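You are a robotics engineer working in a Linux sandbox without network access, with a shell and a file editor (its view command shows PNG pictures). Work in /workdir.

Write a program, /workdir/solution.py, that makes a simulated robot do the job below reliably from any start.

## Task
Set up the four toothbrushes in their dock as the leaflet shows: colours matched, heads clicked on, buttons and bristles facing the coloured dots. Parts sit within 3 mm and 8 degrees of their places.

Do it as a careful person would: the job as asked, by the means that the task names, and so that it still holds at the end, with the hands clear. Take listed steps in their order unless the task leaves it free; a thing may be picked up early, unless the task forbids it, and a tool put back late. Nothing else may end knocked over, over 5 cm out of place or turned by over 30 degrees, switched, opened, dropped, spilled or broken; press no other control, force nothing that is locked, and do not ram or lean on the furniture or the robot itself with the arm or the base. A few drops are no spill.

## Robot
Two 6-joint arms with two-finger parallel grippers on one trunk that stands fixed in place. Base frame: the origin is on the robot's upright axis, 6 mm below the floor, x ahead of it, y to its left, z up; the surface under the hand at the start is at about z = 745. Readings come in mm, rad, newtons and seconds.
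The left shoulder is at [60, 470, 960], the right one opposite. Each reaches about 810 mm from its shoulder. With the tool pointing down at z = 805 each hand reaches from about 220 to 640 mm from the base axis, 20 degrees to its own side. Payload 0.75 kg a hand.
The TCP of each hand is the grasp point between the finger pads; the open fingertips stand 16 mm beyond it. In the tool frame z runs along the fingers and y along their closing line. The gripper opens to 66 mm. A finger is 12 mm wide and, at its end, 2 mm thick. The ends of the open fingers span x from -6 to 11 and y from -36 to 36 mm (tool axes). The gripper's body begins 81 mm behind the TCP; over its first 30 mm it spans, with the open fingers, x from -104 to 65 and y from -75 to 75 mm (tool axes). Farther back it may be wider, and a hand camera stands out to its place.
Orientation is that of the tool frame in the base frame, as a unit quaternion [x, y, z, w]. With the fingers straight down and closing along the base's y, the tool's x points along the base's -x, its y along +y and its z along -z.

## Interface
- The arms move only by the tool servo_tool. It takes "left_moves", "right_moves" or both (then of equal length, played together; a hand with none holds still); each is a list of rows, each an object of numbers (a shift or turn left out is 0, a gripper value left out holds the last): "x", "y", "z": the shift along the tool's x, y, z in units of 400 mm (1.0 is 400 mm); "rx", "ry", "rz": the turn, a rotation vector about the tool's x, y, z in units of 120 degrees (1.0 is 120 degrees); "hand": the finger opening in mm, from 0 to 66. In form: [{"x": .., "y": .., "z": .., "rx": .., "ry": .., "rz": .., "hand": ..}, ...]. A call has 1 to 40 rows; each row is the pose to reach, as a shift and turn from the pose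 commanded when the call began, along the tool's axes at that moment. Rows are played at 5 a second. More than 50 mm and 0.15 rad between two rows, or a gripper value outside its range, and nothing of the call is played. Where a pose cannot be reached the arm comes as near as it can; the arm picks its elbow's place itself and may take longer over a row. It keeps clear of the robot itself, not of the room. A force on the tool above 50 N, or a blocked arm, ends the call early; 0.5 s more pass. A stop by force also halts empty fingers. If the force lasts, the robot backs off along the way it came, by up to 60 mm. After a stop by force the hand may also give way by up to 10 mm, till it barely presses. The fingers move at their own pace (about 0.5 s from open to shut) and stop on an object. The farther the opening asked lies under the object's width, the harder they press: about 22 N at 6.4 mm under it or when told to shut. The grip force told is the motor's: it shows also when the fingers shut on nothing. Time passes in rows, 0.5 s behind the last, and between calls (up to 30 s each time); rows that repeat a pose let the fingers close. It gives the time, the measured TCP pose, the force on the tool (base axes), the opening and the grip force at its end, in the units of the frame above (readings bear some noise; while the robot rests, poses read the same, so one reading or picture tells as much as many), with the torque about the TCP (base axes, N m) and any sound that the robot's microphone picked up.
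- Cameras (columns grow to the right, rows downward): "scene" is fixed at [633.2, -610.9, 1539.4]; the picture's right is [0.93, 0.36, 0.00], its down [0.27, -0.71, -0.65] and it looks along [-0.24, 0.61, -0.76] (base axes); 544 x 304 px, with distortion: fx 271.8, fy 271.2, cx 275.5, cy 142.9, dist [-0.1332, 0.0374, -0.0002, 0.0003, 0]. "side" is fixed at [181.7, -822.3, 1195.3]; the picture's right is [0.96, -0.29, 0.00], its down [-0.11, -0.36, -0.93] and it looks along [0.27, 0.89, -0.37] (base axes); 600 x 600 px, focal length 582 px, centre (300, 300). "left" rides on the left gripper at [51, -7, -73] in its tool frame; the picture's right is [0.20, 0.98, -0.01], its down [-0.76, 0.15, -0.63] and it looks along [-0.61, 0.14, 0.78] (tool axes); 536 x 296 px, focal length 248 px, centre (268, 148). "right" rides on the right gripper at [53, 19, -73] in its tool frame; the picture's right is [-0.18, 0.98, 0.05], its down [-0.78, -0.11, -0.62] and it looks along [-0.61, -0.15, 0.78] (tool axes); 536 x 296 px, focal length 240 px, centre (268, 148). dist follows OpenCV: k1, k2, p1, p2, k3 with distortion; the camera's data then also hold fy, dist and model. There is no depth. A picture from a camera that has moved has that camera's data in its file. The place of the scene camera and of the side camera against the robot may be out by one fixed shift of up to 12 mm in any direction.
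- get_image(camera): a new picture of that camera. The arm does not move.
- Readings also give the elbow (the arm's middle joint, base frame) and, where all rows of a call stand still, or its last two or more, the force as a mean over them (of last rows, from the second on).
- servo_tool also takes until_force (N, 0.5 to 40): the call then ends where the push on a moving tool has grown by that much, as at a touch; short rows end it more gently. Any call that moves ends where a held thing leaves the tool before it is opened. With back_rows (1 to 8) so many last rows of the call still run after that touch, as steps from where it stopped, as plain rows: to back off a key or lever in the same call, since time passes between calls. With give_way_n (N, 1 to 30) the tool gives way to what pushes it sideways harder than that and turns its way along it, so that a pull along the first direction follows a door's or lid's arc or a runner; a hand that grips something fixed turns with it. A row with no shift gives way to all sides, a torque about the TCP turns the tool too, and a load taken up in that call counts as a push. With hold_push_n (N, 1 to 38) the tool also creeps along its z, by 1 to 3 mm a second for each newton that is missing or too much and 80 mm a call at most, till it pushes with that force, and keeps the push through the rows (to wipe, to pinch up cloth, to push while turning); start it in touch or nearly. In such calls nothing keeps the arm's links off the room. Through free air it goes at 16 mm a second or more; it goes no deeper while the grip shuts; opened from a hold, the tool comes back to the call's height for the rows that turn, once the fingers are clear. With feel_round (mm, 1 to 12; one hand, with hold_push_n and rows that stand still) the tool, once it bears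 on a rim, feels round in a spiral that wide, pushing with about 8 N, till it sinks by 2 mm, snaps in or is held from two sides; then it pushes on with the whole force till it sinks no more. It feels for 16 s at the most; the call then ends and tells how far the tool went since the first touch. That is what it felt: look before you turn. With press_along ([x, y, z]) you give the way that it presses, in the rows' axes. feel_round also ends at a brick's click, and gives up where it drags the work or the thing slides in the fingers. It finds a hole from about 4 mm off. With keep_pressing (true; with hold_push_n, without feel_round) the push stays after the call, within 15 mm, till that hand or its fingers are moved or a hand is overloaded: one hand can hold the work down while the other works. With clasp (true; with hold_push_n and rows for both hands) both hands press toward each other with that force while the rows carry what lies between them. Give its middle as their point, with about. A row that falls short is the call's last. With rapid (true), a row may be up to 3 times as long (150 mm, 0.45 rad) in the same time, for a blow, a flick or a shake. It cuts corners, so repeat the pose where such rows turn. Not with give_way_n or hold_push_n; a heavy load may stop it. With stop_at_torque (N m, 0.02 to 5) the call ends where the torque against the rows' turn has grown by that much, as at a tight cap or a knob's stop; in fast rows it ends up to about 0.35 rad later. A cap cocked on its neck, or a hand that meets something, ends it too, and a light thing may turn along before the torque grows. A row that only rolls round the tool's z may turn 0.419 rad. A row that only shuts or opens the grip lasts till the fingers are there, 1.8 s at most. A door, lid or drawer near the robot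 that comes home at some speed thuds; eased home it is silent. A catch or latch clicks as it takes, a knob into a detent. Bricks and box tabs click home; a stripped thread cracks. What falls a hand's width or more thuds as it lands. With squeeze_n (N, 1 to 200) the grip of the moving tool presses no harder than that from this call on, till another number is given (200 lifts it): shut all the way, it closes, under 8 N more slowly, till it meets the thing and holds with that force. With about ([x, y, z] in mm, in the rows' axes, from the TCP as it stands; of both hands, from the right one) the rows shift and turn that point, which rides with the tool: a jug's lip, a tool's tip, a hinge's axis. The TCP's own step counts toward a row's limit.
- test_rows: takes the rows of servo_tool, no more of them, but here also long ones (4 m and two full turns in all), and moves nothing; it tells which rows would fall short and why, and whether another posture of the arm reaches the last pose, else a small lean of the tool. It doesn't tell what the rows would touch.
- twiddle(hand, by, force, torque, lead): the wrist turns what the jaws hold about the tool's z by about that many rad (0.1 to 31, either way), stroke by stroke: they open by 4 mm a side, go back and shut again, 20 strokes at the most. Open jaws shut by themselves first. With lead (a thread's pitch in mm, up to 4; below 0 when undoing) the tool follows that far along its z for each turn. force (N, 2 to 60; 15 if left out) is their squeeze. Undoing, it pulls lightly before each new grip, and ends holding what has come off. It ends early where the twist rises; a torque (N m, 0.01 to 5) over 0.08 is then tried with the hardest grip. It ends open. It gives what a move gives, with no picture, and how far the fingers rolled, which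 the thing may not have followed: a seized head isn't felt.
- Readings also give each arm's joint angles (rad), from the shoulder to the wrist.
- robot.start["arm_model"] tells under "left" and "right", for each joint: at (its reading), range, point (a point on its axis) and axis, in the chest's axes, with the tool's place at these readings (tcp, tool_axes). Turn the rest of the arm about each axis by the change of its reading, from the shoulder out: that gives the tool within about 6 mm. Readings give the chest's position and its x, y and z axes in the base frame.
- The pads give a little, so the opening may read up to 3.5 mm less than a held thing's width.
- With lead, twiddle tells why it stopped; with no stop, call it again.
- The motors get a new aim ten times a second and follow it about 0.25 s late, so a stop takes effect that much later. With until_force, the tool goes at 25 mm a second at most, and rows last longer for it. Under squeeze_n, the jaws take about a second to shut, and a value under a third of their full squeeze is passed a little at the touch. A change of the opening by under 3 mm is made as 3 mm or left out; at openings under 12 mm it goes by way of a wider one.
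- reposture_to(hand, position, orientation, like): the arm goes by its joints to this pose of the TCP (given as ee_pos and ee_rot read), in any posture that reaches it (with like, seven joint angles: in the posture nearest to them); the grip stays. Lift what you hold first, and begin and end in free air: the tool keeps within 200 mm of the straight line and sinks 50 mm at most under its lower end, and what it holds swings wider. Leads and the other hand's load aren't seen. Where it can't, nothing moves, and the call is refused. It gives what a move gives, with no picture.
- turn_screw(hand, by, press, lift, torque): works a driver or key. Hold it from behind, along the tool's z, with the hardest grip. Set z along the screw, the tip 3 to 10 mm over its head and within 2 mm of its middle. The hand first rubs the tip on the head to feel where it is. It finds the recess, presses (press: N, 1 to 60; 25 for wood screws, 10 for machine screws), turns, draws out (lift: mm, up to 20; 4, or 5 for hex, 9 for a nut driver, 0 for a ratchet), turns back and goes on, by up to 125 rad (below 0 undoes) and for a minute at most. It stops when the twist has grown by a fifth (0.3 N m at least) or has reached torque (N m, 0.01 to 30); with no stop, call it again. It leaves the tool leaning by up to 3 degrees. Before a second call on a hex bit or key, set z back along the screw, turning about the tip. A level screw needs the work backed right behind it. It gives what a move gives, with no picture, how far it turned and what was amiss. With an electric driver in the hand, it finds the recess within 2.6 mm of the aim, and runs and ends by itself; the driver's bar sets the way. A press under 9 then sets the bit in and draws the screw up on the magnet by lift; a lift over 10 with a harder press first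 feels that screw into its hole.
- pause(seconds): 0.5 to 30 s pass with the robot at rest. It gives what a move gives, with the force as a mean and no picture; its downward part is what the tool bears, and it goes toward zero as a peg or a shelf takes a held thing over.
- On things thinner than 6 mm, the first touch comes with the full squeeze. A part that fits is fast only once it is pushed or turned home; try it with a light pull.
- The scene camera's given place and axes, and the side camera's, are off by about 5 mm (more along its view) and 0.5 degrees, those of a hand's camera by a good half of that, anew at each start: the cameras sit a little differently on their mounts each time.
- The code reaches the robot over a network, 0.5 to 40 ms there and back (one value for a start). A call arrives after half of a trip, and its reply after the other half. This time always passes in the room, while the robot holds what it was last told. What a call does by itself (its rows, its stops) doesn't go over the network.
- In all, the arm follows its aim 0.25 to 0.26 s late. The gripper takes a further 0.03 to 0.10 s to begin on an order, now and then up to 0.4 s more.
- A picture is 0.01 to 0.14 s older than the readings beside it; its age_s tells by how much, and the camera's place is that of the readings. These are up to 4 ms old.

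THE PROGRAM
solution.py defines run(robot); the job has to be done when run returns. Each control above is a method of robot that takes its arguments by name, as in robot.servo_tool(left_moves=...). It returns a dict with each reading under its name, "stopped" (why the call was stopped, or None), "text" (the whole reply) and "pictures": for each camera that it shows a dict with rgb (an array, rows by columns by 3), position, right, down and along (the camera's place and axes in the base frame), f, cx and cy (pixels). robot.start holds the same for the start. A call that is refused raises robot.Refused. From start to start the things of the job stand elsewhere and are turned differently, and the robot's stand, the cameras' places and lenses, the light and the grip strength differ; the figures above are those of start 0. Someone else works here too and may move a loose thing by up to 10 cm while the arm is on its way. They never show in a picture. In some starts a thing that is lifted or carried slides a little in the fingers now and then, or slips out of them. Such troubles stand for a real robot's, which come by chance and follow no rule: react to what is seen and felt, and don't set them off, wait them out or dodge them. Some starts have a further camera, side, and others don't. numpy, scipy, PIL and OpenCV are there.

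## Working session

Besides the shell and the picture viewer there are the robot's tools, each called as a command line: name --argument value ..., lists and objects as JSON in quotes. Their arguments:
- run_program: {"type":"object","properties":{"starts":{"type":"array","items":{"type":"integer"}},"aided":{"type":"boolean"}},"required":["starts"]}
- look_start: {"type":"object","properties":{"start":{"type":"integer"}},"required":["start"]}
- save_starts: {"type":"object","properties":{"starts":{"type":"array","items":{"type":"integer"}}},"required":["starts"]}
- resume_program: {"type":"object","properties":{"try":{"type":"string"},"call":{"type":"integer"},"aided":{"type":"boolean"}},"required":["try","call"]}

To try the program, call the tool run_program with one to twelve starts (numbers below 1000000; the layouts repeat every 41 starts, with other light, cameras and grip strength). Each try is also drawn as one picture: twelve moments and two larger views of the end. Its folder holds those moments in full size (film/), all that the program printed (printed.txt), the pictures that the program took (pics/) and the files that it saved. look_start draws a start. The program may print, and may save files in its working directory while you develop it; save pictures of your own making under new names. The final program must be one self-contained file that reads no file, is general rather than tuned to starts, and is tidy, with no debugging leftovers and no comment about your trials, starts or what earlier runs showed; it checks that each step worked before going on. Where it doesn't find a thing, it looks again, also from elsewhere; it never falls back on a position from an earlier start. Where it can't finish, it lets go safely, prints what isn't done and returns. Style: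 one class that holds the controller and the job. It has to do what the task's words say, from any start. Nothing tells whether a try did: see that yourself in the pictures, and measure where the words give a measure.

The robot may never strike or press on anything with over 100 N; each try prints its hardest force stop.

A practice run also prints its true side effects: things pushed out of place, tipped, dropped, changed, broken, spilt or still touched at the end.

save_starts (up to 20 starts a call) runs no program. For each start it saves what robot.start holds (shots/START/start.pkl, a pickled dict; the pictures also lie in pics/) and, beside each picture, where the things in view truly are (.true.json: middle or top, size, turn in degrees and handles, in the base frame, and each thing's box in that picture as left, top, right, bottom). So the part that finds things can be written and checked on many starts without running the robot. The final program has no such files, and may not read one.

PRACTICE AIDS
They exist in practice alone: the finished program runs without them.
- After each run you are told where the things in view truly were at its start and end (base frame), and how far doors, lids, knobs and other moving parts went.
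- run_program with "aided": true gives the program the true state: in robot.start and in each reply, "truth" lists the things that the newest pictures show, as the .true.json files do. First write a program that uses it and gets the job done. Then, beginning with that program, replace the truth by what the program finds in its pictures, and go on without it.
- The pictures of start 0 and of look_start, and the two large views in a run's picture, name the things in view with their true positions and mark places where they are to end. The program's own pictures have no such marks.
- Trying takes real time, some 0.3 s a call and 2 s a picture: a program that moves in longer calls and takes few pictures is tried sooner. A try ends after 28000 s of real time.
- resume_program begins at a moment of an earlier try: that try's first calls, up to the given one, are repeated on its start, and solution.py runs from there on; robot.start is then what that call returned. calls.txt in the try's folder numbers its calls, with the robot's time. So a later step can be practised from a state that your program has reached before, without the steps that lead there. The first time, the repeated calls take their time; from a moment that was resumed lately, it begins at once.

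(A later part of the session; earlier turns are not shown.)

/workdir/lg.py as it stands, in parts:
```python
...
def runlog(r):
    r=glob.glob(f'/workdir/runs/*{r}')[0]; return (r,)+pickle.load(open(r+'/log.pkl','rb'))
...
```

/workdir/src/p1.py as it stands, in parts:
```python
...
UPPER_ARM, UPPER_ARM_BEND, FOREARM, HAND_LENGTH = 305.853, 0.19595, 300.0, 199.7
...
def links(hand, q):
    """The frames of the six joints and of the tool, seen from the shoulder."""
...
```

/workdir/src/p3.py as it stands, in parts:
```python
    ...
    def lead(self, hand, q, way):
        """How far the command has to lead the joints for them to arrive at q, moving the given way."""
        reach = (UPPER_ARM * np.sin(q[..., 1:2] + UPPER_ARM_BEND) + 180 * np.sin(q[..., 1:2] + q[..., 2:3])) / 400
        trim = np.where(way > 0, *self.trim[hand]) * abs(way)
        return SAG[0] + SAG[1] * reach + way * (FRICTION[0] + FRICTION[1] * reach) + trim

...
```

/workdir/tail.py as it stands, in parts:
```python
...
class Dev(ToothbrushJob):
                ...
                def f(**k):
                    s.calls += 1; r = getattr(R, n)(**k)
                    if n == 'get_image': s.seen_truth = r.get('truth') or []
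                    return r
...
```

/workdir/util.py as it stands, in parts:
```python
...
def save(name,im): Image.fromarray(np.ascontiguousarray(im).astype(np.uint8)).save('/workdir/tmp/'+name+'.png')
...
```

```bash
cd /workdir && cat src/p3.py src/p4.py
```

```text
    # ---- Moving the arms ----

    def lead(self, hand, q, way):
        """How far the command has to lead the joints for them to arrive at q, moving the given way."""
        reach = (UPPER_ARM * np.sin(q[..., 1:2] + UPPER_ARM_BEND) + 180 * np.sin(q[..., 1:2] + q[..., 2:3])) / 400
        trim = np.where(way > 0, *self.trim[hand]) * abs(way)
        return SAG[0] + SAG[1] * reach + way * (FRICTION[0] + FRICTION[1] * reach) + trim

    def anchor(self, hand):
        """Commands the present pose outright, since rows only tell changes of the command."""
        q = self.joints(hand)
        q = q + self.lead(hand, q, 0 * q)
        self.command[hand] = links(hand, q)[-1]
        pose = shift(*SHOULDER[hand]) @ self.command[hand]
        self.reading = self.robot.reposture_to(hand=hand, position=pose[:3, 3].tolist(), like=np.insert(q, 2, 0).tolist(),
                                               orientation=Rotation.from_matrix(pose[:3, :3]).as_quat().tolist())

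    def send(self, hand, poses, opening=None):
        """Plays commanded poses."""
        rows = [{key: float(value / unit) for (key, unit), value in zip(ROW_UNITS.items(), change)}
                for change in untwist(inv(self.command[hand]) @ poses)]
        if opening is not None:
            rows[0]["hand"] = float(opening)
        self.reading = self.robot.servo_tool(**{hand + "_moves": rows})
        self.command[hand] = poses[-1]
        self.note("reply")  # DEV
        if self.reading["stopped"]:
            self.anchor(hand)
            raise Setback(f"the {hand} arm was stopped")

    def grip(self, hand, opening):
        """Opens or shuts the fingers and waits till they stand still."""
        for _ in range(3):
            before = self.opening(hand)
            self.send(hand, np.array([self.command[hand]] * 3), opening)
            if min(abs(self.opening(hand) - opening), abs(self.opening(hand) - before)) < 1:
                break

    def follow(self, hand, path, extra=0.0):
        """Takes the joints along a path and lets them come to rest."""
        ways = [np.zeros(6)]
        for step in np.diff([self.joints(hand), *path], axis=0):
            ways.append(np.clip(ways[-1] + step / 0.001, -1, 1))
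        commands = path + self.lead(hand, path, np.array(ways[1:])) + extra
        self.send(hand, links(hand, np.vstack([commands, commands[[-1, -1]]]))[-1])
        return ways[-1]

    def swing(self, hand, goal):
        """Turns all joints evenly to the goal."""
        start = self.joints(hand)
        poses = links(hand, np.linspace(start, goal, 21))[-1]
        steps = untwist(inv(poses[:-1]) @ poses[1:])
        rows = 32 * max(norm(steps[:, :3], axis=1).max() / 34, norm(steps[:, 3:], axis=1).max() / 0.115)
        pieces = int(rows / 32) + 1
        for end in np.linspace(start, goal, pieces + 1)[1:]:
            self.follow(hand, start + ease(int(rows / pieces) + 5) * (end - start))
            start = end
        self.trim[hand] *= 0.5

    def slide(self, hand, pose):
        """Moves the tool straight to a pose."""
        start = self.tool(hand)
        change = untwist(inv(start) @ pose)
        count = min(int(1 + np.sqrt(norm(change[:3])) + 25 * norm(change[3:])), 38)
        path = self.joints_for(hand, start @ twist(ease(count) * change))
        if joint_room(path).min() < -0.1:
            raise Setback(f"the {hand} arm can't reach that far")
        return path[-1], self.follow(hand, path)

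    def settle(self, hand, pose, tolerance, point=(0, 0, 16)):
        """In free air, corrects the tool's pose till a point that rides on it is within the tolerance."""
        aim = pose
        for attempt in range(8):
            goal, way = self.slide(hand, aim)
            error = goal - self.joints(hand)
            self.trim[hand] += 0.35 * np.clip(error, -0.004, 0.004) * [way > 0.9, way < -0.9]
            self.trim[hand] = np.clip(self.trim[hand], -0.008, 0.008)
            miss = carry(pose, [point])[0] - carry(self.tool(hand), [point])[0]
            turned = norm(untwist(inv(pose) @ self.tool(hand))[3:])
            aim = pose if turned > 0.6 * DEG else shift(*miss) @ self.tool(hand)
            self.note("step", hand, miss, error, way, attempt, goal, solve_arm(hand, self.command[hand]))  # DEV
            if norm(miss * (1, 1, 0.6)) < tolerance * (1 + attempt / 6):
                return
        if norm(miss) > 4:
            raise Setback(f"something is in the way of the {hand} hand")

    # ---- Keeping clear ----

    def held(self, hand):
        return next((thing for thing in self.known() if thing.parent == hand), None)

    def beads(self, thing):
        return carry_beads(self.pose(thing), self.size * BEADS[thing.kind])

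    def arm_beads(self, hand, q):
        elbow, wrist = (carry(self.shoulder(hand, self.state), frame[..., None, :3, 3]) for frame in links(hand, q)[2:4])
        points = elbow + np.linspace(0, 1, 7)[:, None] * (wrist - elbow)
        return np.concatenate([points, np.full(points.shape[:-1] + (1,), 52.0)], -1)

    def whole_arm(self, hand, q):
        return np.vstack([self.arm_beads(hand, q), carry_beads(self.tool(hand, q), BEADS["hand"])])

    def obstacles(self, *left_out):
        """The beads of everything but the arms."""
        stand = carry_beads(shift(z=-self.state[TABLE]), BEADS["stand"])
        things = [self.beads(thing) for thing in self.known() if thing not in left_out]
        return np.vstack([stand, self.scenery, self.board, *things])

    def clearance(self, hand, q, opening, obstacles, load=None, floor=0.0):
        """For rows of joint angles, the least gap that the arm, hand and load leave to obstacles and table."""
        tools, jaws = self.tool(hand, q), solid(np.vstack([finger.corners for finger in fingers(opening)]))
        gaps = [body_gaps(tools, [jaws] + HAND_BODY, obstacles), bead_gaps(self.arm_beads(hand, q), obstacles),
                lowest(tools, HAND_BODY), lowest(tools, [jaws]) - floor]
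        if load:
            beads = carry_beads(tools @ inv(self.tool(hand)), self.beads(load))
            gaps += [bead_gaps(beads, obstacles), (beads[..., 2] - beads[..., 3]).min(1) - floor]
        return np.min(gaps, axis=0)

    def travel(self, hand, goal, opening=None):
        """Takes the arm to these joint angles by the shortest way that keeps well clear of everything."""
        if opening is not None and opening < self.opening(hand) - 3:
            self.grip(hand, opening)
        load = self.held(hand)
        obstacles = np.vstack([self.obstacles(load), self.whole_arm(OTHER[hand], self.joints(OTHER[hand]))])
        nodes = [self.joints(hand), goal]
        for pose in self.tool(hand, np.array(nodes)):
            inward = SHOULDER[hand][:2] - pose[:2, 3]
            raised = self.joints_for(hand, np.array([shift(*inward / norm(inward) * back, up) @ pose for up, back
                                                     in product((40, 90, 150, 220, 300), (0, 60, 160))]))
            nodes += list(raised[joint_room(raised) > 0])
        nodes = np.array(nodes)
        marks = np.hstack([self.tool(hand, nodes)[:, :3, 3], 80 * nodes])
        lengths = norm(marks[:, None] - marks, axis=2)
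        ends = self.clearance(hand, nodes[:2], self.opening(hand), obstacles, load)
        costs, shortfalls = lengths + 50, {}
        while True:
            previous, route = dijkstra(costs, indices=1, return_predecessors=True)[1], [0]
            while route[-1] != 1:
                route.append(previous[route[-1]])
            unchecked = [edge for edge in zip(route, route[1:]) if edge not in shortfalls]
            if not unchecked:
                break
            i, j = unchecked[0]
            path = np.linspace(nodes[i], nodes[j], int(3 + lengths[i, j] / 14))
            away = norm(self.tool(hand, path)[:, None, :3, 3] - marks[:2, :3], axis=2)
            wanted = np.minimum((ends - 1 + 0.15 * np.maximum(away - 20, 0)).min(1), 25)
            shortfalls[i, j] = max(0, (wanted - self.clearance(hand, path, self.opening(hand), obstacles, load)).max())
            costs[i, j] = costs[j, i] = costs[i, j] + 15 * shortfalls[i, j] ** 2
        self.note("travel", hand, len(route) - 1, len(shortfalls), ends, max(shortfalls[e] for e in zip(route, route[1:])))  # DEV
        if max(shortfalls[edge] for edge in zip(route, route[1:])) > 18:
            raise Setback(f"there is no free way for the {hand} arm")
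        for node in route[1:]:
            self.swing(hand, nodes[node])
        if opening is not None and opening > self.opening(hand) + 3:
            self.grip(hand, opening)

    def parking(self, hand):
        return self.joints_for(hand, mirrored(hand, *PARKED))

    def park(self, hand):
        if abs(self.parking(hand) - self.joints(hand)).max() > 0.12:
            self.travel(hand, self.parking(hand))

    # ---- Looking ----

    def track(self, view, thing, closely):
        """Updates a thing's pose from a picture. Tells whether it is there, or None if that can't be seen."""
        sight = self.measure(view, thing)
        if closely and not (sight and sight.good and sight.fit > 0.85):
            for slack in self.slacks(thing):
                wider = self.measure(view, thing, slack)
                if wider and wider.good and wider.fit > max(0.6, sight.fit + 0.1 if sight and sight.good else 0):
                    self.note("slack", thing.name, sight and round(sight.fit, 2), round(wider.fit, 2), wider.change)  # DEV
                    self.doubt[thing.slot, thing.slot] += slack
                    sight = wider
                    if wider.fit > 0.75:
                        break
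        self.note("sight", thing, sight, closely)  # DEV
        if sight and sight.good and (closely or sight.fit > 0.7):
            self.absorb(sight)
        return sight.good if sight and (sight.good or sight.gone) else None

    def slacks(self, thing):
        """Covariances for a thing that has shifted a little, or rather more."""
        if thing.parent in ("left", "right"):
            pads = carry(inv(self.pose(thing)) @ self.tool(thing.parent), [(3, 0, 13)])[0]
            return [spread_about(pads, 1.5, 3), spread_about(pads, (2, 2, 6), 10)]
        if thing.parent or lean_of(self.pose(thing)) > 0.3:
            return [spread_about((0, 0, 0), (1.5, 1.5, 3), (2, 2, 8))]
        return [standing(4, 2 if thing is self.dock else 10)]

    def look(self, hand, *wanted):
        """Takes a picture and updates all that it shows. Tells for each wanted thing whether it is there."""
        view = self.snap(hand)
        self.note("look", view)  # DEV
        self.doubt[:TABLE, :TABLE] += np.diag(np.r_[ARM_DOUBT, ARM_DOUBT] * 0.004) ** 2
        sight = self.measure(view, SimpleNamespace(kind="fingers", opening=view.opening)) if not self.held(hand) else None
        if sight and sight.good:
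            self.absorb(sight)
        seen = {}
        for thing in self.known():
            seen[thing.slot.start] = there = self.track(view, thing, thing in wanted or thing is self.dock)
            if there or there is not None and norm(self.pose(thing)[:3, 3] - self.camera(view)[:3, 3]) < 350:
                thing.misses = 0 if there else thing.misses + 1
        self.note("looked", view, wanted)  # DEV
        return [seen[thing.slot.start] for thing in wanted]

    def vantage(self, hand, thing, height, wish, other_q):
        """The cost and joint angles of the best free view of a thing; wish prices the directions to the eye."""
        point = carry(self.pose(thing), [(0, 0, height * self.size)])[0]
        heading, lean, distance = np.array(list(product(np.arange(-180, 180, 15) * DEG, np.arange(-30, 61, 15) * DEG,
                                                        (140, 180, 230, 300, 390, 500)))).T
        poses = shift(*point) @ hanging(heading, lean) @ shift(*-(CAMERA_AT + distance[:, None] * CAMERA_AIM).T)
        q, eyes = self.joints_for(hand, poses), carry(poses, [CAMERA_AT])[:, 0]
        ways = (eyes - point) / distance[:, None]
        costs = distance / 120 + 1.5 * abs(ways[:, 2] - 0.5) + wish(ways)
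        order = [i for i in np.argsort(costs) if joint_room(q[i]) > 0.03]
        obstacles = np.vstack([self.obstacles(), self.whole_arm(OTHER[hand], other_q) + (0, 0, 0, 45)])
        screens = np.vstack([self.scenery, self.arm_beads(OTHER[hand], other_q)])
        for i in np.array(order)[self.clearance(hand, q[order], 66, obstacles) > 30] if order else ():
            across = np.cross(ways[i], (0, 0, 1))
            spots = point + 15 * ways[i] + np.outer((-8, 0, 8), across / norm(across))
            hidden = self.hidden_by_hand(OTHER[hand], other_q, self.opening(OTHER[hand]), eyes[i], spots, 2, True)
            hidden |= self.hidden_by_things(eyes[i], spots + 12 * ways[i], thing)
            if not hidden.any() and bead_gaps(np.c_[np.linspace(point, eyes[i], 20), np.zeros(20)][None], screens) > 0:
                return costs[i], q[i]
        return np.inf, None

    def inspect(self, thing, tries=2):
        """Looks at a part from close by, if possible from its front. Tells whether it is there."""
        front = -self.pose(thing)[:3, 1] * (thing.kind == "handle")
        used = []

        def wish(ways):
            return 5 * np.maximum(0.7 - ways @ front, 0) + sum(10 * np.maximum(ways @ way - 0.7, 0) for way in used)

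        for _ in range(tries):
            options = {hand: self.vantage(hand, thing, COLOUR_MIDDLE[thing.kind][2], wish, self.parking(OTHER[hand]))
                       for hand in SIDE if not self.held(hand)}
            hand = min(options, key=lambda hand: options[hand][0])
            if options[hand][1] is None:
                return None
            self.park(OTHER[hand])
            self.travel(hand, options[hand][1], 66)
            if self.look(hand, thing)[0]:
                return True
            used.append(-self.tool(hand)[:3, :3] @ CAMERA_AIM)
        return False

    def survey(self):
        """Pictures of the whole table from both hands; each survey after the first looks from new places."""
        views = []
        for hand in SIDE:
            self.park(OTHER[hand])
            for place in SURVEY if not self.held(hand) else ():
                place = place + self.random.uniform(-1, 1, 5) * (40, 60, 0, 25, 10) * (self.surveys > 0)
                q = self.joints_for(hand, shift(z=(0, 25, 50)) @ mirrored(hand, *place))
                free = (joint_room(q) > -0.05) & (self.clearance(hand, q, 66, self.obstacles()) > 25)
                if free.any():
                    self.travel(hand, q[free][0], 66)
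                    views.append(self.snap(hand))
        self.surveys += 1
        return views

    def map_scenery(self, views):
        """Finds what else stands on the table, and where the table is bare."""
        leaflet, (places, votes) = self.find_leaflet(views), self.colour_map(views, 0, 6.0)
        sheet = np.array(list(product(np.linspace(-1, 1, 16) * (200 * self.size + 10),
                                      np.linspace(0, 305 * self.size, 12), [-17], [26])))
        bare = np.uint8(cv2.medianBlur(votes[..., WOOD].copy(), 3) > 0.2)
        room = 6 * cv2.distanceTransform(bare, cv2.DIST_L2, 3)
        self.spots = places[::3, ::3][room[::3, ::3] > 50]
        covered = cv2.morphologyEx(1 - bare, cv2.MORPH_OPEN, np.ones((5, 5)))
        rim = places[(covered > cv2.erode(covered, np.ones((3, 3)))) & (places[..., 0] > 600)]
        rim = rim[(abs(carry(inv(leaflet), rim)[:, 0]) > 200 * self.size + 45)
                  & ~within("dock", carry(inv(self.pose(self.dock)), rim) / self.size, 40)]
        posts = [(x, y, z, 25) for x, y in np.unique(np.round(rim[:, :2] / 30), axis=0) * 30 for z in range(20, 200, 40)]
        self.scenery = np.vstack([carry_beads(leaflet @ turn("x", 54 * DEG), sheet), *posts])

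    def find_everything(self):
        """Surveys the table till the places of the dock and of all the parts are known."""
        for attempt in range(3):
            views = self.survey()
            if not (self.find_dock(views) if self.palette else self.calibrate(views)):
                continue
            self.map_scenery(views)
            for thing in self.known()[1:]:
                sights = [sight for sight in (self.measure(view, thing) for view in views) if sight]
                if not thing.parent and sum(sight.merit for sight in sights if sight.good) < 0.06 * len(sights):
                    self.forget(thing)
                thing.misses = 0
            for postures in ([(0, False)], [(HOLDER_TOP, False)], [(0, True)], [(HOLDER_TOP, True)]):
                pass
            for thing in self.handles + self.heads + self.rings:
                if thing.rest is None:
                    self.locate(views, thing, [(HOLDER_TOP * (thing.kind == "head"), False)])
            if not len(self.board):
                self.board = np.vstack([self.board] + [carry_beads(self.pose(head), BEADS["board"])
                                                       for head in self.heads if head.rest is not None])
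            if len(self.known()) == len(self.things):
                return

    def find_dock(self, views):
        return True

    def forget(self, thing):
        for other in self.things:
            if other.parent is thing:
                self.forget(other)
        thing.parent = thing.rest = None

    # ---- Planning how to get a part to its seat ----

    def grasps(self, thing):
        """Tool poses in an upright part's frame, and what each costs."""
        lean, heading = np.array(list(product(np.array([-20, -10, 0, 10, 20, 30, 38, 45, 52, 57, 66]) * DEG, np.arange(0, 360, 10) * DEG))).T
        along = 4.9 * np.clip(lean / (50 * DEG), -1, 1)
        height = TIP_HEIGHT[thing.kind] * self.size + (4.9 - abs(along)) * abs(np.sin(lean))
        grasps = shift(z=height) @ hanging(heading, lean) @ shift(-3.2 - along, 0, -16)
        keep = np.ones(len(grasps), bool)
        if thing.kind == "head":
            brush = self.size * BEADS["head"][-2:]
            keep &= body_gaps(grasps, fingers(13 * self.size), brush) > 1.5
            for back in range(20, 71, 10):
                keep &= body_gaps(grasps @ shift(z=-back), fingers(OPENING["head"]), brush) > 4
        return grasps[keep], 0.35 * (lean[keep] - 8 * DEG) ** 2

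    def handling_costs(self, thing, hand, tools, obstacles=None):
        """What it costs to take or leave a part with the tool at these poses. Without obstacles, a first guess."""
        room = joint_room(self.joints_for(hand, tools))
        gap = np.minimum(lowest(tools, HAND_BODY), 11)
        able = (room > 0) & (gap > -4)
        if obstacles is not None and able.any():
            moves = [tools[able] @ shift(z=-back) for back in (0, 22, 45, 70)]
            q = self.joints_for(hand, np.array(moves + [shift(z=up) @ tools[able] for up in (20, 40, 60)]))
            room[able] = joint_room(q).min(0)
            gaps = self.clearance(hand, q.reshape(-1, 6), OPENING[thing.kind], obstacles, floor=-20)
            gap[able] = gaps.reshape(len(q), -1).min(0)
        costs = 12 * np.maximum(0.25 - room, 0) ** 2 + np.maximum(14 - gap, 0) ** 2 / 90 + np.maximum(3 - gap, 0)
        return np.where((room > 0) & (gap > -4), costs, np.inf)

    def staging_places(self, thing):
        """Poses in which a part may be put down on bare table for a new grasp."""
        spots = self.spots[(self.spots[:, 0] < 520) & (abs(self.spots[:, 1]) < 380)]
        beads = np.c_[spots + (0, 0, 30), 0 * spots[:, 0]][:, None]
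        room = bead_gaps(beads, self.obstacles(thing))
        chosen = []
        for i in np.argsort(0.08 * norm(spots - (340, 0, 0), axis=1) - room):
            if room[i] > 38 and len(chosen) < 10 and all(norm(spots[i] - spot) > 80 for spot in chosen):
                chosen.append(spots[i])
        return [shift(*spot) @ turn("z", yaw) for spot in chosen for yaw in np.arange(0, 360, 30) * DEG]

    def plan(self, thing, base):
        """The first step of the cheapest chain of carries that brings a part to its seat on the base."""
        seat = self.pose(base) @ self.seat(thing, base)
        goals = [seat @ turn("z", yaw) for yaw in np.arange(0, 360 if thing.kind == "ring" else 1, 30) * DEG]
        places = np.array(goals + self.staging_places(thing))
        final = np.arange(len(places)) < len(goals)
        grasps, prices = self.grasps(thing)
        if thing.parent in ("left", "right"):
            grasps, prices = np.vstack([grasps, [inv(self.pose(thing)) @ self.tool(thing.parent)]]), np.r_[prices, 0]

        def costs_at(pose, obstacles=None):
            return np.concatenate([prices + self.handling_costs(thing, hand, pose[..., None, :, :] @ grasps, obstacles)
                                   for hand in SIDE], -1)

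        def around(parent):
            below = [other for other in self.things if parent in (other, other.parent)] if parent in self.handles else []
            return self.obstacles(thing, *below)

        costs, checked = costs_at(places), set()
        if thing.parent in ("left", "right"):
            first = np.where([hand == thing.parent and i == len(grasps) - 1 for hand in SIDE
                              for i in range(len(grasps))], 0, np.inf)
        else:
            first = costs_at(self.pose(thing), around(thing.parent))
        while True:
            onward = np.where(final, 0, np.inf)
            for _ in range(4):
                holding = 1 + (costs + onward[:, None]).min(0)
                onward = np.where(final, 0, (costs + holding).min(1))
            total, chain = (first + holding).min(), []
            while total < np.inf and len(chain) < 5 and not (chain and final[chain[-1][1]]):
                grasp = ((costs[chain[-1][1]] if chain else first) + holding).argmin()
                chain.append((grasp, (costs[:, grasp] + onward).argmin()))
            unchecked = [place for _, place in chain if place not in checked]
            if not unchecked:
                break
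            checked.add(unchecked[-1])
            costs[unchecked[-1]] = costs_at(places[unchecked[-1]], around(base if final[unchecked[-1]] else None))
        if not chain:
            return SimpleNamespace(cost=np.inf)
        grasp, place = chain[0]
        return SimpleNamespace(cost=total, thing=thing, hand=list(SIDE)[grasp // len(grasps)], base=base,
                               grasp=grasps[grasp % len(grasps)], place=places[place], final=final[place],
                               chain=[("LR"[g // len(grasps)], round(180 - lean_of(grasps[g % len(grasps)]) / DEG), round(float(costs[p, g]), 1)) for g, p in chain], checked=len(checked),  # DEV
                               first=first[grasp])

    def seat(self, thing, base):
        """Where a part belongs, in the frame of the dock or handle that takes it."""
        if thing.kind == "handle":
            return shift(*self.size * np.array([(base.order.index(thing.colour) - 1.5) * PITCH, HOLE_Y, HOLE_FLOOR]))
        facing = turn("z", yaw_of(inv(self.pose(base)) @ self.pose(self.dock)))
        return shift(z=self.size * (RING_SEAT if thing.kind == "ring" else HEAD_SEAT)) @ facing
```

```bash
cd /workdir && cat src/p5.py tail.py lg.py ed.py off.py util.py
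```

```text
    # ---- Handling the parts ----

    def pick(self, step):
        """Takes a part, lifts it and sees how it sits in the fingers."""
        thing, hand = step.thing, step.hand

        def grasp(back):
            return self.pose(thing) @ step.grasp @ shift(z=-back)

        self.park(OTHER[hand])
        self.travel(hand, self.joints_for(hand, grasp(70)), OPENING[thing.kind])
        if self.look(hand, thing)[0] is False:
            raise Setback(f"the {thing.name} isn't where it was", thing)
        self.settle(hand, grasp(28), 1.5)
        if not self.look(hand, thing)[0]:
            raise Setback(f"the {thing.name} isn't where it was", thing)
        self.settle(hand, grasp(8), 1.5)
        self.settle(hand, grasp(0), 0.6)
        rest = inv(self.tool(hand)) @ self.pose(thing)
        self.grip(hand, 0)
        self.note("gripped", thing.name, self.opening(hand) / self.size, self.reading[hand + "_finger_force"], untwist(rest @ step.grasp))  # DEV
        if not -4.5 < self.opening(hand) - 2 * self.size * RADIUS[thing.kind] < 2.5:
            raise Setback(f"the fingers didn't get hold of the {thing.name}", thing)
        pads = carry(inv(rest), [(3, 0, 13)])[0]
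        rest = shift(y=-carry(rest, [pads * (0, 0, 1)])[0, 1]) @ rest
        lift = 55 if thing.parent else 35
        self.assume(thing, hand, rest, spread_about(pads, 0.7, (1.5, 1.5, 2)))
        self.slide(hand, shift(z=lift) @ self.tool(hand))
        self.check_hold(hand)

    def check_hold(self, hand, *watchers):
        """Looks at what a hand holds, which may have slid in the fingers."""
        thing = self.held(hand)
        self.doubt[thing.slot, thing.slot] += 0.01 * self.slacks(thing)[0]
        seen = [self.look(camera, thing)[0] for camera in (hand, *watchers)]
        if self.opening(hand) < 3 or not any(seen):
            raise Setback(f"the {thing.name} has slipped", thing)

    def put(self, step):
        """Carries the held part to its seat, or to a place on the table, and leaves it there."""
        thing, hand, base = step.thing, step.hand, step.base if step.final else None
        place = inv(self.pose(base)) @ step.place
        depth = DEPTH[thing.kind] * self.size if base else 0

        def above(height):
            return shift(z=height) @ self.upright(self.pose(base) @ place) @ inv(self.pose(thing)) @ self.tool(hand)

        def hover(height, tolerance):
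            self.settle(hand, above(height), tolerance, (inv(self.tool(hand)) @ self.pose(thing))[:3, 3])

        self.park(OTHER[hand])
        self.travel(hand, self.joints_for(hand, above(depth + 30)))
        watchers = self.post_watcher(hand, thing, base) if base else []
        self.check_hold(hand, *watchers)
        hover(depth + 7, 1.0)
        self.check_hold(hand, *watchers)
        hover(depth + 3, 0.6)
        if base and thing.kind == "ring":
            hover(12, 0.6)
        self.note("entry", thing.name, untwist(inv(self.pose(base) @ place) @ self.pose(thing)))  # DEV
        if base and thing.kind == "head":
            self.click(hand, above(0))
        else:
            self.lower(hand, above(1.5 if base and thing.kind == "ring" else -0.3))
        rest = self.upright(inv(self.pose(base)) @ self.pose(thing))
        rest[2 * (base is None):3, 3] = place[2 * (base is None):3, 3]
        self.note("release", thing.name, untwist(inv(self.pose(base) @ place) @ self.pose(thing)))  # DEV
        self.grip(hand, OPENING[thing.kind])
        self.assume(thing, base, rest, standing(0.4, 3, 0.3) if base else standing(1.5, 3))
        if base:
            self.doubt[self.dock.slot, self.dock.slot] += standing(1, 0.4)
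        if base in self.handles:
            self.doubt[base.slot, base.slot] += standing(0.3, 1)
        self.slide(hand, self.tool(hand) @ shift(z=-70))
        if not any([self.look(camera, thing)[0] for camera in (hand, *watchers)]):
            raise Setback(f"the {thing.name} didn't stay where it was put", thing)

    @staticmethod
    def upright(pose):
        return shift(*pose[:3, 3]) @ turn("z", yaw_of(pose))

    def post_watcher(self, hand, thing, base):
        """Brings the other hand's camera to where it sees the held part and its seat from the side."""
        side, front = self.tool(hand)[:3, 1], -self.pose(thing)[:3, 1] * (thing.kind == "handle")
        _, q = self.vantage(OTHER[hand], thing, 0 if thing.kind == "handle" else -25,
                            lambda ways: -abs(ways @ side) - 2 * np.minimum(ways @ front, 0.6), self.joints(hand))
        if q is None:
            return []
        self.travel(OTHER[hand], q, 66)
        return [OTHER[hand]]

    def push(self, hand):
        return self.reading[hand + "_force"][2]

    def lower(self, hand, pose):
        """Lowers the held part in short steps, and gives up where it meets something on the way."""
        for _ in range(12):
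            left = self.tool(hand)[2, 3] - pose[2, 3]
            if left < 0.9:
                return
            self.slide(hand, shift(z=max(left - 5, 0)) @ pose)
            self.note("lower", (self.tool(hand) - pose)[:3, 3], self.reading[hand + "_force"])  # DEV
            if self.push(hand) > 7 or left < 5 and self.tool(hand)[2, 3] - pose[2, 3] > left - 0.3:
                break
        if self.tool(hand)[2, 3] - pose[2, 3] > 3:
            raise Setback(f"the {self.held(hand).name} didn't go down")

    def click(self, hand, pose):
        """Pushes the held head down, harder and harder, till it snaps on; then eases off."""
        force, snapped, steer = 0.0, False, np.zeros(6)
        for _ in range(30):
            left = self.tool(hand)[2, 3] - pose[2, 3]
            self.press(hand, shift(z=left - 2.5) @ pose, force, steer)
            snapped = "snap" in self.reading["text"]
            now = self.tool(hand)
            self.note("click", force, (now - pose)[:3, 3], untwist(now @ inv(pose))[3:] / DEG, self.reading[hand + "_force"], snapped)  # DEV
            if snapped or self.push(hand) > 42 or now[2, 3] < pose[2, 3] - 5:
                break
            steer += 0.5 * np.clip(self.joints_for(hand, shift(z=(now - pose)[2, 3]) @ pose) - self.joints(hand), -0.004, 0.004)
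            if now[2, 3] - pose[2, 3] > left - 1.5:
                force += 3.5
        for share in (0.6, 0.25, 0):
            self.press(hand, shift(z=(self.tool(hand) - pose)[2, 3]) @ pose, share * force, share * steer)
            self.note("ease", (self.tool(hand) - pose)[:3, 3], self.reading[hand + "_force"])  # DEV
        self.held(hand).clicked = snapped

    def press(self, hand, pose, force, steer):
        """Aims the tool at a pose, with the soft joints bent so that it pushes straight down with this force."""
        q = self.joints_for(hand, pose)
        heights = carry(self.tool(hand, q + np.vstack([np.zeros(6), 1e-5 * np.eye(6)])), [(3, 0, 13)])[:, 0, 2]
        self.follow(hand, q[None], steer - force * (heights[1:] - heights[0]) / 1e-5 / STIFFNESS)

    # ---- The job ----

    def on(self, base, kind):
        return next((thing for thing in self.known() if thing.parent is base and thing.kind == kind), None)

    def is_home(self, thing):
        return thing.parent not in (None, "left", "right")

    def next_step(self):
        """The next carry. Seats far from the robot go first, since the hand leans over the nearer ones."""
        def distance(colour):
            hole = (self.pose(self.dock) @ self.seat(self.handles[colour], self.dock))[:2, 3]
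            return min(norm(hole - SHOULDER[hand][:2]) for hand in SIDE)

        colours = sorted(range(4), key=distance, reverse=True)
        bare = [self.handles[colour] for colour in colours if not self.on(self.handles[colour], "head")]
        for tasks in ([(self.handles[colour], self.dock) for colour in colours],
                      [(self.rings[colour], self.handles[colour]) for colour in colours],
                      [(head, handle) for handle in bare[:1] for head in self.heads]):
            steps = []
            for thing, base in tasks:
                if not self.is_home(thing):
                    steps.append(self.plan(thing, base))
                    if thing.kind != "head" and steps[-1].cost < np.inf and steps[-1].first < 2:
                        return steps[-1]
            if steps:
                return min(steps, key=lambda step: step.cost)
        return None

    def run(self):
        for hand in SIDE:
            self.anchor(hand)
        self.find_everything()
        self.note("found")  # DEV
        for _ in range(40):
            step = self.next_step()
            if not step:
                break
            self.note("plan", step.thing.name, step.cost, step.chain)  # DEV
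            self.pick(step)
            self.put(self.plan(step.thing, step.base))
        for hand in SIDE:
            self.park(hand)


def run(robot):
    ToothbrushJob(robot).run()


import pickle, copy, time, traceback
np.set_printoptions(suppress=True, linewidth=250, precision=2)
def fmt(w):
    if isinstance(w, np.ndarray):
        return str((w * ([1, 1, 1, 1 / DEG, 1 / DEG, 1 / DEG] if w.shape == (6,) else 1)).round(1).tolist()).replace(' ', '')
    return f'{w:.2f}' if isinstance(w, float) else str(w)
class Dev(ToothbrushJob):
    def setup(s):
        s.out = open('log.txt', 'w'); s.looks = []; s.sights = []; s.steps = []; s.truth = {}; s.calls = 0; s.saves = {}
        R = s.robot
        class P:
            Refused = R.Refused
            def __getattr__(_, n):
                def f(**k):
                    s.calls += 1; r = getattr(R, n)(**k)
                    if n == 'get_image': s.seen_truth = r.get('truth') or []
                    return r
                return f
        s.robot = P()
    def keep(s):
        return copy.deepcopy({k: v for k, v in s.__dict__.items() if k not in ('robot', 'out', 'looks', 'sights', 'steps', 'saves')})
    def snap(s, hand):
        v = super().snap(hand)
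        s.looks.append((s.calls, SimpleNamespace(**{k: x for k, x in v.__dict__.items() if k not in ('light', 'layers', 'rgb')}), s.keep()))
        return v
    def err(s, t):
        T = s.seen_truth; c = s.pose(t); s0 = s.size
        mid = carry(c, [s0 * np.array({'handle': (0, -.5, 77), 'ring': (0, 0, 4.35), 'head': (0, -2.5, 37.5), 'dock': (0, 0, 15)}[t.kind])])[0] + (0, 0, s.state[TABLE])
        C = [x for x in T if x['name'].endswith(t.kind) and (t.kind in ('head', 'dock') or x['name'].startswith(t.name[:4]))]
        if not C: return f'{t.name}:-'
        x = min(C, key=lambda x: norm(mid - x['centre']))
        return f"{t.name}:{fmt(mid - x['centre'])}" + (f"y{(yaw_of(c) / DEG - x['yaw'] + 180) % 360 - 180:.0f}" if t.kind != 'ring' else '') + f"t{lean_of(c) / DEG:.0f}/{x.get('tilt')}"
    def note(s, k, *w):
        if k == 'sight':
            t, m, c = w
            if m and (c and t.kind != 'dock' or not m.good and (c or m.gone)): s.sights.append(f"{t.name}{'' if m.good else '!!' if m.gone else '?'} {m.fit:.2f}/{m.contrast:.2f}/{len(m.rows)}")
            return
        if k == 'locate': w = (w[0], *[f'{m:.2f}@{p[0]:.0f},{p[1]:.0f},{p[2]:.0f}' for m, p in w[1] if m > .02])
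        if k == 'look': s.sights = []; return
        if k == 'step': s.steps.append((s.calls, *w)); return
        if k == 'looked': w = (w[0].hand, '; '.join(s.sights), '|', *[s.err(t) for t in (s.dock, *w[1]) if s.seen_truth])
        if k == 'reply':
            w = [l for l in s.reading['text'].split('\n') if 'heard' in l] + [s.reading['stopped']] * bool(s.reading['stopped'])
            if not w: return
        if k in ('plan', 'found'): s.saves[s.calls] = s.keep()
        print(s.calls, round(s.reading['t']), k, *map(fmt, w), file=s.out, flush=True)
def run(robot):
    J = Dev(robot); J.setup(); t0 = time.time()
    try: J.run()
    except Exception: print(traceback.format_exc()[-700:])
    print('calls', J.calls, 'pics', len(J.looks), 'cpu', round(time.process_time()))
    pickle.dump((J.looks, J.steps, J.saves), open('log.pkl', 'wb'))
from off import *
def runlog(r):
    r=glob.glob(f'/workdir/runs/*{r}')[0]; return (r,)+pickle.load(open(r+'/log.pkl','rb'))
def job(d):
    import copy; J=ToothbrushJob.__new__(ToothbrushJob); J.__dict__.update(copy.deepcopy(d)); return J
def at(L,call):
    c,v,d=[l for l in L[1] if l[0]==call][0]; J=job(d); v=SimpleNamespace(**v.__dict__)
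    F=sorted((f for f in glob.glob(L[0]+'/pics/*.png') if '/000_' not in f),key=lambda f:int(f.split('/')[-1].split('_')[0]))[-len(L[1]):]
    v.rgb=np.array(Image.open(F[[l[0] for l in L[1]].index(c)]).convert('RGB')); v.light=(v.rgb/np.float32(255))**2.2
    v.layers=colour_layers(v.rgb,J.palette[v.hand]) if J.palette else None
    return J,v
def sub(f,a,b):
    f='/workdir/src/'+f+'.py'; s=open(f).read(); assert s.count(a)==1,(s.count(a),a[:70]); open(f,'w').write(s.replace(a,b))
def between(f,a,z,b):
    f='/workdir/src/'+f+'.py'; s=open(f).read(); assert s.count(a)==1,(s.count(a),a[:70]); i=s.index(a); j=s.index(z,i+1) if z else len(s); open(f,'w').write(s[:i]+b+s[j:])
import os; os.environ['OPENBLAS_NUM_THREADS']='1'; os.system('sh /workdir/build.sh')
from util import *; from main import *; import time, sys
np.set_printoptions(suppress=True,linewidth=200,precision=2)
STARTS=(1,2,3,5,7,9,12,17,21,26,30,38)
def oldlog(run):
    L=pickle.load(open(f'/workdir/runs/{run}/log.pkl','rb')); R=SimpleNamespace(start=L[0][2]); J=ToothbrushJob(R); V=[]
    for l in L:
        if l[0]=='servo': J.reading=l[2]
        if l[0]=='pic' and l[1] in SIDE: R.get_image=lambda camera:l[2]; V.append(J.snap(l[1]))
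    J.robot=None
    return J,V
def overlay(v,s,k=3,pad=14,size=None):
    lo=np.maximum(s.pixels.min(0)-pad,0).astype(int); hi=(s.pixels.max(0)+pad).astype(int)
    if size: k=size/max(hi-lo)
    im=up(v.rgb[lo[1]:hi[1],lo[0]:hi[0]],k).copy()
    for p,g,f in zip(s.pixels,s.gaps,s.found): cv2.circle(im,tuple(int(a) for a in (p-lo+.5)*k),1,(0,255,0) if f and abs(g)<.6 else (255,0,0),-1)
    return im[::-1,::-1]
def cal(s):
    J,V=pickle.load(open(f'/workdir/tmp/cal{s}.pkl','rb'))
    for v in V: v.light=(v.rgb/np.float32(255))**2.2; v.layers=colour_layers(v.rgb,J.palette[v.hand])
    return J,V
def true_poses(J,T):
    d=[t for t in T if 'dock' in t['name']][0]; W=J.pose(J.dock)@inv(shift(*d['centre'][:2])@turn('z',d['yaw']*DEG)); out=[]; k=0
    for t in T:
        P=W@shift(*t['centre'][:2])@turn('z',t['yaw']*DEG); n=t['name'].split()
        if n[-1] in('handle','ring'): out.append((getattr(J,n[-1]+'s')[COLOUR_NAMES.index(n[0])],P))
        if n[-1]=='head': out.append((J.heads[k],P@shift(0,2.5*J.size,8*J.size))); k+=1
    return out
import pickle, json, glob, numpy as np, cv2
from PIL import Image
def load(s): return pickle.load(open(f'/workdir/shots/{s}/start.pkl','rb'))
def truth(s):
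    out=[]
    for f in glob.glob(f'/workdir/shots/{s}/pics/*.true.json'):
        for t in json.load(open(f))['things']:
            if not any(o['name']==t['name'] and o['centre']==t['centre'] for o in out): out.append(t)
    return out
def up(im,k,interp=cv2.INTER_CUBIC): return cv2.resize(im,None,fx=k,fy=k,interpolation=interp)
def save(name,im): Image.fromarray(np.ascontiguousarray(im).astype(np.uint8)).save('/workdir/tmp/'+name+'.png')
def grid(ims,n):
    h=max(i.shape[0] for i in ims); w=max(i.shape[1] for i in ims)
    r=(len(ims)+n-1)//n
    G=np.zeros((r*h,n*w,3),np.uint8)
    for k,i in enumerate(ims): G[k//n*h:k//n*h+i.shape[0],k%n*w:k%n*w+i.shape[1]]=i
    return G
```

```bash
cd /workdir && for s in 0 5 4; do echo == $s; tail -n 12 runs/018_start$s/log.txt | cut -c1-260; done
```

```text
== 0
86 214 found
86 214 plan purple handle 1.10 [('L', 30, 0.1)]
86 214 travel right 1 1 [99.0,99.0] 0
88 237 travel left 1 1 [99.0,23.2] 0
90 244 looked left purple handle 0.87/0.61/125 | dock:[1.4,-1.6,0.6]y-1t0/0 purple handle:[2.5,-0.8,0.4]y1t0/0
92 247 looked left purple handle 0.85/0.48/127 | dock:[1.4,-1.6,0.6]y-1t0/0 purple handle:[2.5,-0.8,0.3]y1t0/0
97 254 gripped purple handle 25.07 21.90 [0.5,-0.2,0.0,0.1,-0.1,-0.4]
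99 256 looked left purple handle 0.85/0.26/114 | dock:[1.4,-1.6,0.6]y-1t0/0 purple handle:[2.4,-1.0,-0.6]y2t1/0
99 256 travel left 2 8 [28.5,23.7] 0
101 266 travel right 1 1 [99.0,99.0] 0
103 274 looked left purple handle 0.87/0.35/119 | dock:[1.4,-1.7,0.6]y-1t0/0 purple handle:[0.3,-2.0,0.4]y1t1/0
104 274 looked right purple handle 0.86/0.66/186 | dock:[1.4,-1.7,0.6]y-1t0/0 purple handle:[0.5,-2.1,0.5]y1t0/0
== 5
44 104 found
44 104 plan pink handle 2.20 [('L', 52, 0.7)]
44 104 travel right 1 1 [99.0,99.0] 0
46 129 travel left 1 1 [99.0,9.5] 0
49 139 looked left pink handle 0.89/0.80/141 | dock:[-2.3,6.8,0.7]y1t0/0 pink handle:[-4.4,3.9,0.7]y-1t0/0
52 143 looked left pink handle 0.89/0.84/137 | dock:[-2.3,6.8,0.7]y1t0/0 pink handle:[-4.4,3.9,0.7]y-2t0/0
57 150 gripped pink handle 24.37 32.80 [-0.1,0.2,0.6,-0.3,-0.5,0.0]
59 152 looked left pink handle 0.85/0.79/114 | dock:[-2.3,6.8,0.7]y1t0/0 pink handle:[-5.0,2.9,0.8]y-4t1/0
59 152 travel left 3 71 [28.7,24.5] 0
63 172 travel right 1 1 [99.0,44.2] 0
65 180 looked left pink handle 0.95/0.64/83 | dock:[-2.3,6.8,0.7]y1t0/0 pink handle:[-2.3,7.3,1.6]y-4t1/0
66 180 looked right pink handle 0.91/0.95/117 | dock:[-2.2,7.0,1.1]y1t0/0 pink handle:[-2.1,7.3,1.7]y-5t1/0
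== 4
159 327 travel right 2 3 [30.7,24.0] 0
161 334 travel left 2 3 [99.0,99.0] 0
166 349 looked right green handle 0.86/0.42/145 | dock:[-1.4,-2.1,0.3]y-0t0/0 green handle:[-0.5,-2.5,1.3]y1t0/0
167 349 slack green handle 0.71 0.83 [7.0,-10.2,-4.2,-3.4,-2.6,-2.8]
167 349 looked left green handle 0.83/0.86/121 | dock:[-1.4,-2.1,0.3]y-0t0/0 green handle:[3.1,-2.0,-2.4]y-2t4/0
170 353 looked right green handle 0.87/0.41/144 | dock:[-1.4,-2.2,0.2]y-0t0/0 green handle:[-0.0,-2.6,0.5]y-0t4/4
171 353 slack green handle 0.73 0.87 [6.0,-10.4,-3.9,-3.7,-2.3,-4.0]
171 353 looked left green handle 0.87/0.84/121 | dock:[-1.4,-2.2,0.2]y-0t0/0 green handle:[3.2,-2.4,-3.2]y-4t1/4
178 363 entry green handle [-0.9,0.3,21.3,-0.5,0.2,-0.2]
179 365 lower [-0.3,0.2,15.4] [-8.4, -5.9, -0.1]
180 366 lower [0.9,1.0,15.4] [0.6, 1.5, -2.4]
181 368 lower [1.3,0.6,15.1] [4.3, 3.6, 14.0]
```

```bash
cd /workdir && cat > f1.py <<'E'
from lg import *
for r,c in (('018_start0',104),('018_start5',66),('018_start4',167)):
    L=runlog(r); print(r)
    for s in L[2]:
        if s[0]>c: print(s[0],s[1],'miss',s[2].round(1),'err',(s[3]*1000).round(0),'way',s[4].round(1),'cmd-goal',((s[7]-s[6])*1000).round(0))
    print(s[6])
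E
python3 f1.py; tail -5 runs/018_start0/calls.txt | cut -c1-300; ls runs/018_start0
```

```text
018_start0
105 left miss [ 2.3 -0.6  3. ] err [-1. -4. -0. -1. -5. -5.] way [ 0.7  1.   1.  -1.  -1.   1. ] cmd-goal [ 2. -6.  1. -3. -3.  4.]
106 left miss [ 2.3 -0.7  2.1] err [-2.  2. -8.  1.  0. -1.] way [-1.  1. -1.  1.  1. -1.] cmd-goal [ -3.  -7. -14.   4.   3.  -4.]
107 left miss [ 1.9 -2.3  7.5] err [  0. -10.  -2.   3.  -1.  -2.] way [-0.6 -1.   1.  -1.  -1.   0.2] cmd-goal [ -2. -49.   1.  -3.  -5.   0.]
108 left miss [1.8 0.  5. ] err [ 1. -9.  3. -6. -3.  5.] way [ 0.1 -1.  -1.   1.  -1.  -1. ] cmd-goal [  0. -51. -15.   4.  -5.  -4.]
109 left miss [ 1.1 -0.7  2. ] err [ 1. -0. -5. -3.  2.  3.] way [-1.  1. -1.  1.  1. -1.] cmd-goal [ -3.  -7. -14.   3.   3.  -3.]
110 left miss [ 1.  -1.4  5.2] err [  2. -12.   8.  -4.  -7.   5.] way [ 1. -1.  1. -1. -1.  1.] cmd-goal [  2. -52.  -0.  -3.  -6.   3.]
111 left miss [ 1.7 -0.7  5.5] err [ 1. -9.  3. -4. -3.  3.] way [ 1. -1.  1. -1. -1.  1.] cmd-goal [  3. -53.   1.  -4.  -7.   4.]
112 left miss [ 0.8 -0.4  3.9] err [  1.  -2. -10.  -1.   9.   0.] way [ 0.7 -1.   1.  -1.  -1.   1. ] cmd-goal [  2. -55.   2.  -5.  -8.   5.]
[ 0.61  0.78  0.95 -0.14  0.92  0.38]
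018_start5
67 left miss [ 2.  -2.2  6.3] err [ 1. -6. -2. -7. -4.  7.] way [ 1.  1.  1. -1. -1.  1.] cmd-goal [ 3. -7.  1. -3. -3.  4.]
68 left miss [ 1.4 -1.   5. ] err [ -1.  -6.  -1.   6.  -2. -10.] way [ 1. -1. -1. -1. -1.  1.] cmd-goal [  3. -52. -14.  -5.  -4.   5.]
69 left miss [ 0.7 -1.5  4.1] err [-0. -7.  4.  3. -6. -1.] way [-0.1  1.  -1.   1.   1.  -1. ] cmd-goal [ -0.  -8. -14.   3.   3.  -4.]
70 left miss [ 2.2 -1.4  7.4] err [  2.  -9.  -1. -15.  -2.  14.] way [-0.7 -1.   1.   1.  -1.  -1. ] cmd-goal [ -2. -53.  -0.   4.  -5.  -4.]
71 left miss [ 1.7 -1.7  7.1] err [ 1. -8. -2.  0. -1. -3.] way [ 1.  -1.  -0.8 -1.  -1.   1. ] cmd-goal [  3. -54. -12.  -3.  -6.   4.]
72 left miss [0.7 0.5 3. ] err [  0.  -6.   3. -12.   1.  13.] way [ 0.6 -1.  -1.   0.4 -0.7 -1. ] cmd-goal [  2. -56. -13.   1.  -4.  -3.]
73 left miss [ 1.9 -2.8  4.2] err [ 1. -2. -4. -2. -7.  4.] way [-1. -1. -1.  1.  1. -1.] cmd-goal [ -2. -57. -12.   3.   2.  -2.]
74 left miss [ 1.8 -1.2  3.9] err [ 0. -3. -2. -5. -4.  4.] way [ 1. -1.  1. -1. -1.  1.] cmd-goal [  3. -58.  -0.  -3.  -6.   3.]
[ 0.64  1.01  0.78 -0.13  0.44  0.26]
018_start4
168 right miss [0.1 0.6 1.4] err [-1. -4.  3.  3. -2.  2.] way [-1.  1. -1.  1.  1. -1.] cmd-goal [ -3.  -7. -14.   3.   3.  -4.]
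169 right miss [0.1 0.6 1.7] err [  1.   3. -12.  -0.   8.   2.] way [ 0.6  1.  -1.  -0.1  1.   1. ] cmd-goal [  2.  -8. -13.  -0.   2.   5.]
172 right miss [1.1 1.9 2.7] err [-0. -2. -4.  3. -1. -1.] way [-1. -1.  1.  1. -1. -1.] cmd-goal [ -3. -52.   1.   4.  -4.  -3.]
173 right miss [-1.3  0.5  2.1] err [ 1. -2. -4.  2.  7. -1.] way [ 1.   1.  -1.  -0.3  1.   1. ] cmd-goal [  2.  -7. -14.  -1.   4.   5.]
174 right miss [1.8 2.5 3.7] err [-1. -5. -2.  4. -5. -3.] way [ 1.  -1.   1.  -0.1  1.   1. ] cmd-goal [  3. -53.  -1.  -0.   5.   5.]
175 right miss [-0.2  0.7  1.4] err [-0. -2. -1.  3.  1. -5.] way [-1. -1.  1.  1. -1. -1.] cmd-goal [ -3. -54.  -1.   5.  -4.  -4.]
176 right miss [-0.8  1.2  1.3] err [ 0.  3. -9.  4.  7. -1.] way [ 1.   1.  -1.  -0.1  1.   1. ] cmd-goal [  2.  -8. -16.  -0.   4.   4.]
177 right miss [-1.7 -0.2 -1.4] err [ 2. -4. 13.  0. -6.  1.] way [ 1.   1.  -1.  -0.2  1.   1. ] cmd-goal [  2.  -7. -17.  -1.   5.   4.]
178 right miss [0.6 0.7 0.4] err [-1.  3. -7.  3.  2.  1.] way [ 1.  -1.   1.   0.  -1.  -0.9] cmd-goal [  3. -55.  -1.   0.  -4.  -4.]
[ 0.71  0.95  0.62  0.18  1.51 -0.76]
108 280.3 s servo_tool
109 281.8 s servo_tool
110 283.1 s servo_tool
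111 284.6 s servo_tool
112 286.1 s servo_tool
calls.txt
film
film.png
log.pkl
log.txt
pics
printed.txt
solution.py
```

```bash
cd /workdir && cat > f2.py <<'E'
from lg import *
D=[]
for n,r in enumerate(['017_start30']+[f'018_start{i}' for i in range(6)]):
    L=runlog(r); spans=[]
    for l in open(L[0]+'/log.txt'):
        w=l.split()
        if w[2]=='gripped' and w[4]=='handle': spans.append([int(w[0]),1e9])
        if w[2]=='release' and w[4]=='handle': spans[-1][1]=int(w[0])
    prev=None
    for s in L[2]:
        q=s[6]-s[3]; load=any(a<s[0]<b for a,b in spans)
        moved=q-prev[1] if prev and prev[0]==s[0]-1 else s[4]*.02
        D.append((n,s[1]=='right',load,*q,*s[4],*(s[7]-q),*moved)); prev=(s[0],q)
D=np.array(D); np.save('tmp/steps.npy',D)
run,hand,load=D[:,:3].T; q=D[:,3:9]; way=D[:,9:15]; lead=D[:,15:21]*1000; moved=D[:,21:27]*1000
F=links('right',q); rad=lambda f:np.hypot(f[:,0,3],f[:,1,3])
e=UPPER_ARM*np.sin(q[:,1]+UPPER_ARM_BEND); w=rad(F[3]); t=rad(F[6])
print(len(D))
for j in range(6):
  for d in (-1,1):
    m=(way[:,j]*d>.95)&(moved[:,j]*d>1.5)
    X=np.c_[np.ones(len(D)),e/400,(w-e)/400,(t-w)/400,load*t/400]
    c=np.linalg.lstsq(X[m],lead[m,j],rcond=None)[0]; r=lead[:,j]-X@c
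    print(j,d,m.sum(),'mean',lead[m,j].mean().round(1),c,'sd',lead[m,j].std().round(1),r[m].std().round(1),'| per run/hand',[round(r[m&(run==n)&(hand==h)].mean(),0) for n in range(7) for h in (0,1) if (m&(run==n)&(hand==h)).sum()>3])
E
python3 f2.py | sed 's/np.float64//g; s/[()]//g'
```

```text
Traceback (most recent call last):
  File "/workdir/f2.py", line 11, in <module>
    q=s[6]-s[3]; load=any(a<s[0]<b for a,b in spans)
      ~^^^
IndexError: tuple index out of range
```

```bash
cd /workdir && sed -i "s/\['017_start30'\]+//" f2.py && python3 f2.py | sed 's/np.float64//g; s/[()]//g'
```

```text
279
0 -1 41 mean -2.3 [ 4.47 -0.13 -9.44 -1.03 -0.06] sd 1.4 1.2 | per run/hand [0.0, -0.0, -0.0, -0.0, -1.0, 1.0]
0 1 101 mean 2.3 [ 0.64 -1.37  3.51  0.19  0.31] sd 1.4 1.4 | per run/hand [0.0, -0.0, -0.0, -1.0, 1.0, 0.0, 0.0, 1.0]
1 -1 49 mean -51.8 [ -2.02 -35.38 -37.21 -10.77  -2.12] sd 8.2 2.4 | per run/hand [1.0, -0.0, 1.0, -2.0, 2.0, -0.0]
1 1 133 mean -5.8 [ 11.48 -15.57 -12.78  -3.6   -1.82] sd 5.2 2.6 | per run/hand [3.0, 1.0, 0.0, -0.0, -1.0, -0.0, -1.0, 1.0]
2 -1 71 mean -11.8 [-14.77   3.25   2.49   1.02  -1.17] sd 6.4 6.3 | per run/hand [-1.0, -1.0, -1.0, 0.0, -1.0, 2.0, 2.0]
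2 1 165 mean 2.4 [-0.13  1.99  3.05  0.36 -0.98] sd 4.4 4.4 | per run/hand [-0.0, -1.0, -0.0, -1.0, -0.0, -0.0, 4.0, -5.0, 1.0]
3 -1 55 mean -3.1 [  9.52   4.85 -22.88  13.72  -1.54] sd 4.5 3.8 | per run/hand [-1.0, 1.0, -1.0, 0.0, 2.0, -3.0]
3 1 101 mean 4.2 [ 5.42  5.57 -4.47 -6.64 -1.2 ] sd 3.9 3.6 | per run/hand [-0.0, -0.0, 1.0, -1.0, -2.0, 1.0, 2.0]
4 -1 184 mean -4.9 [  8.66   0.49 -20.27  -7.47   0.46] sd 4.3 3.8 | per run/hand [-0.0, 1.0, -1.0, -1.0, 1.0, 0.0, -1.0, 0.0, -1.0]
4 1 60 mean 0.2 [  9.25  -0.34 -12.32  -4.88   0.67] sd 5.6 5.5 | per run/hand [1.0, 1.0, -1.0, 2.0, -2.0, 1.0]
5 -1 96 mean -2.4 [ 1.7  -3.84 -4.17  1.27  1.09] sd 4.4 4.3 | per run/hand [1.0, 1.0, -1.0, 1.0, 0.0, -0.0, -2.0, -2.0, 6.0]
5 1 89 mean 3.7 [-0.11 -7.82 11.93 -3.75  0.48] sd 4.1 3.9 | per run/hand [1.0, 0.0, -1.0, -0.0, 1.0, -1.0, -1.0, 0.0, 1.0]
```

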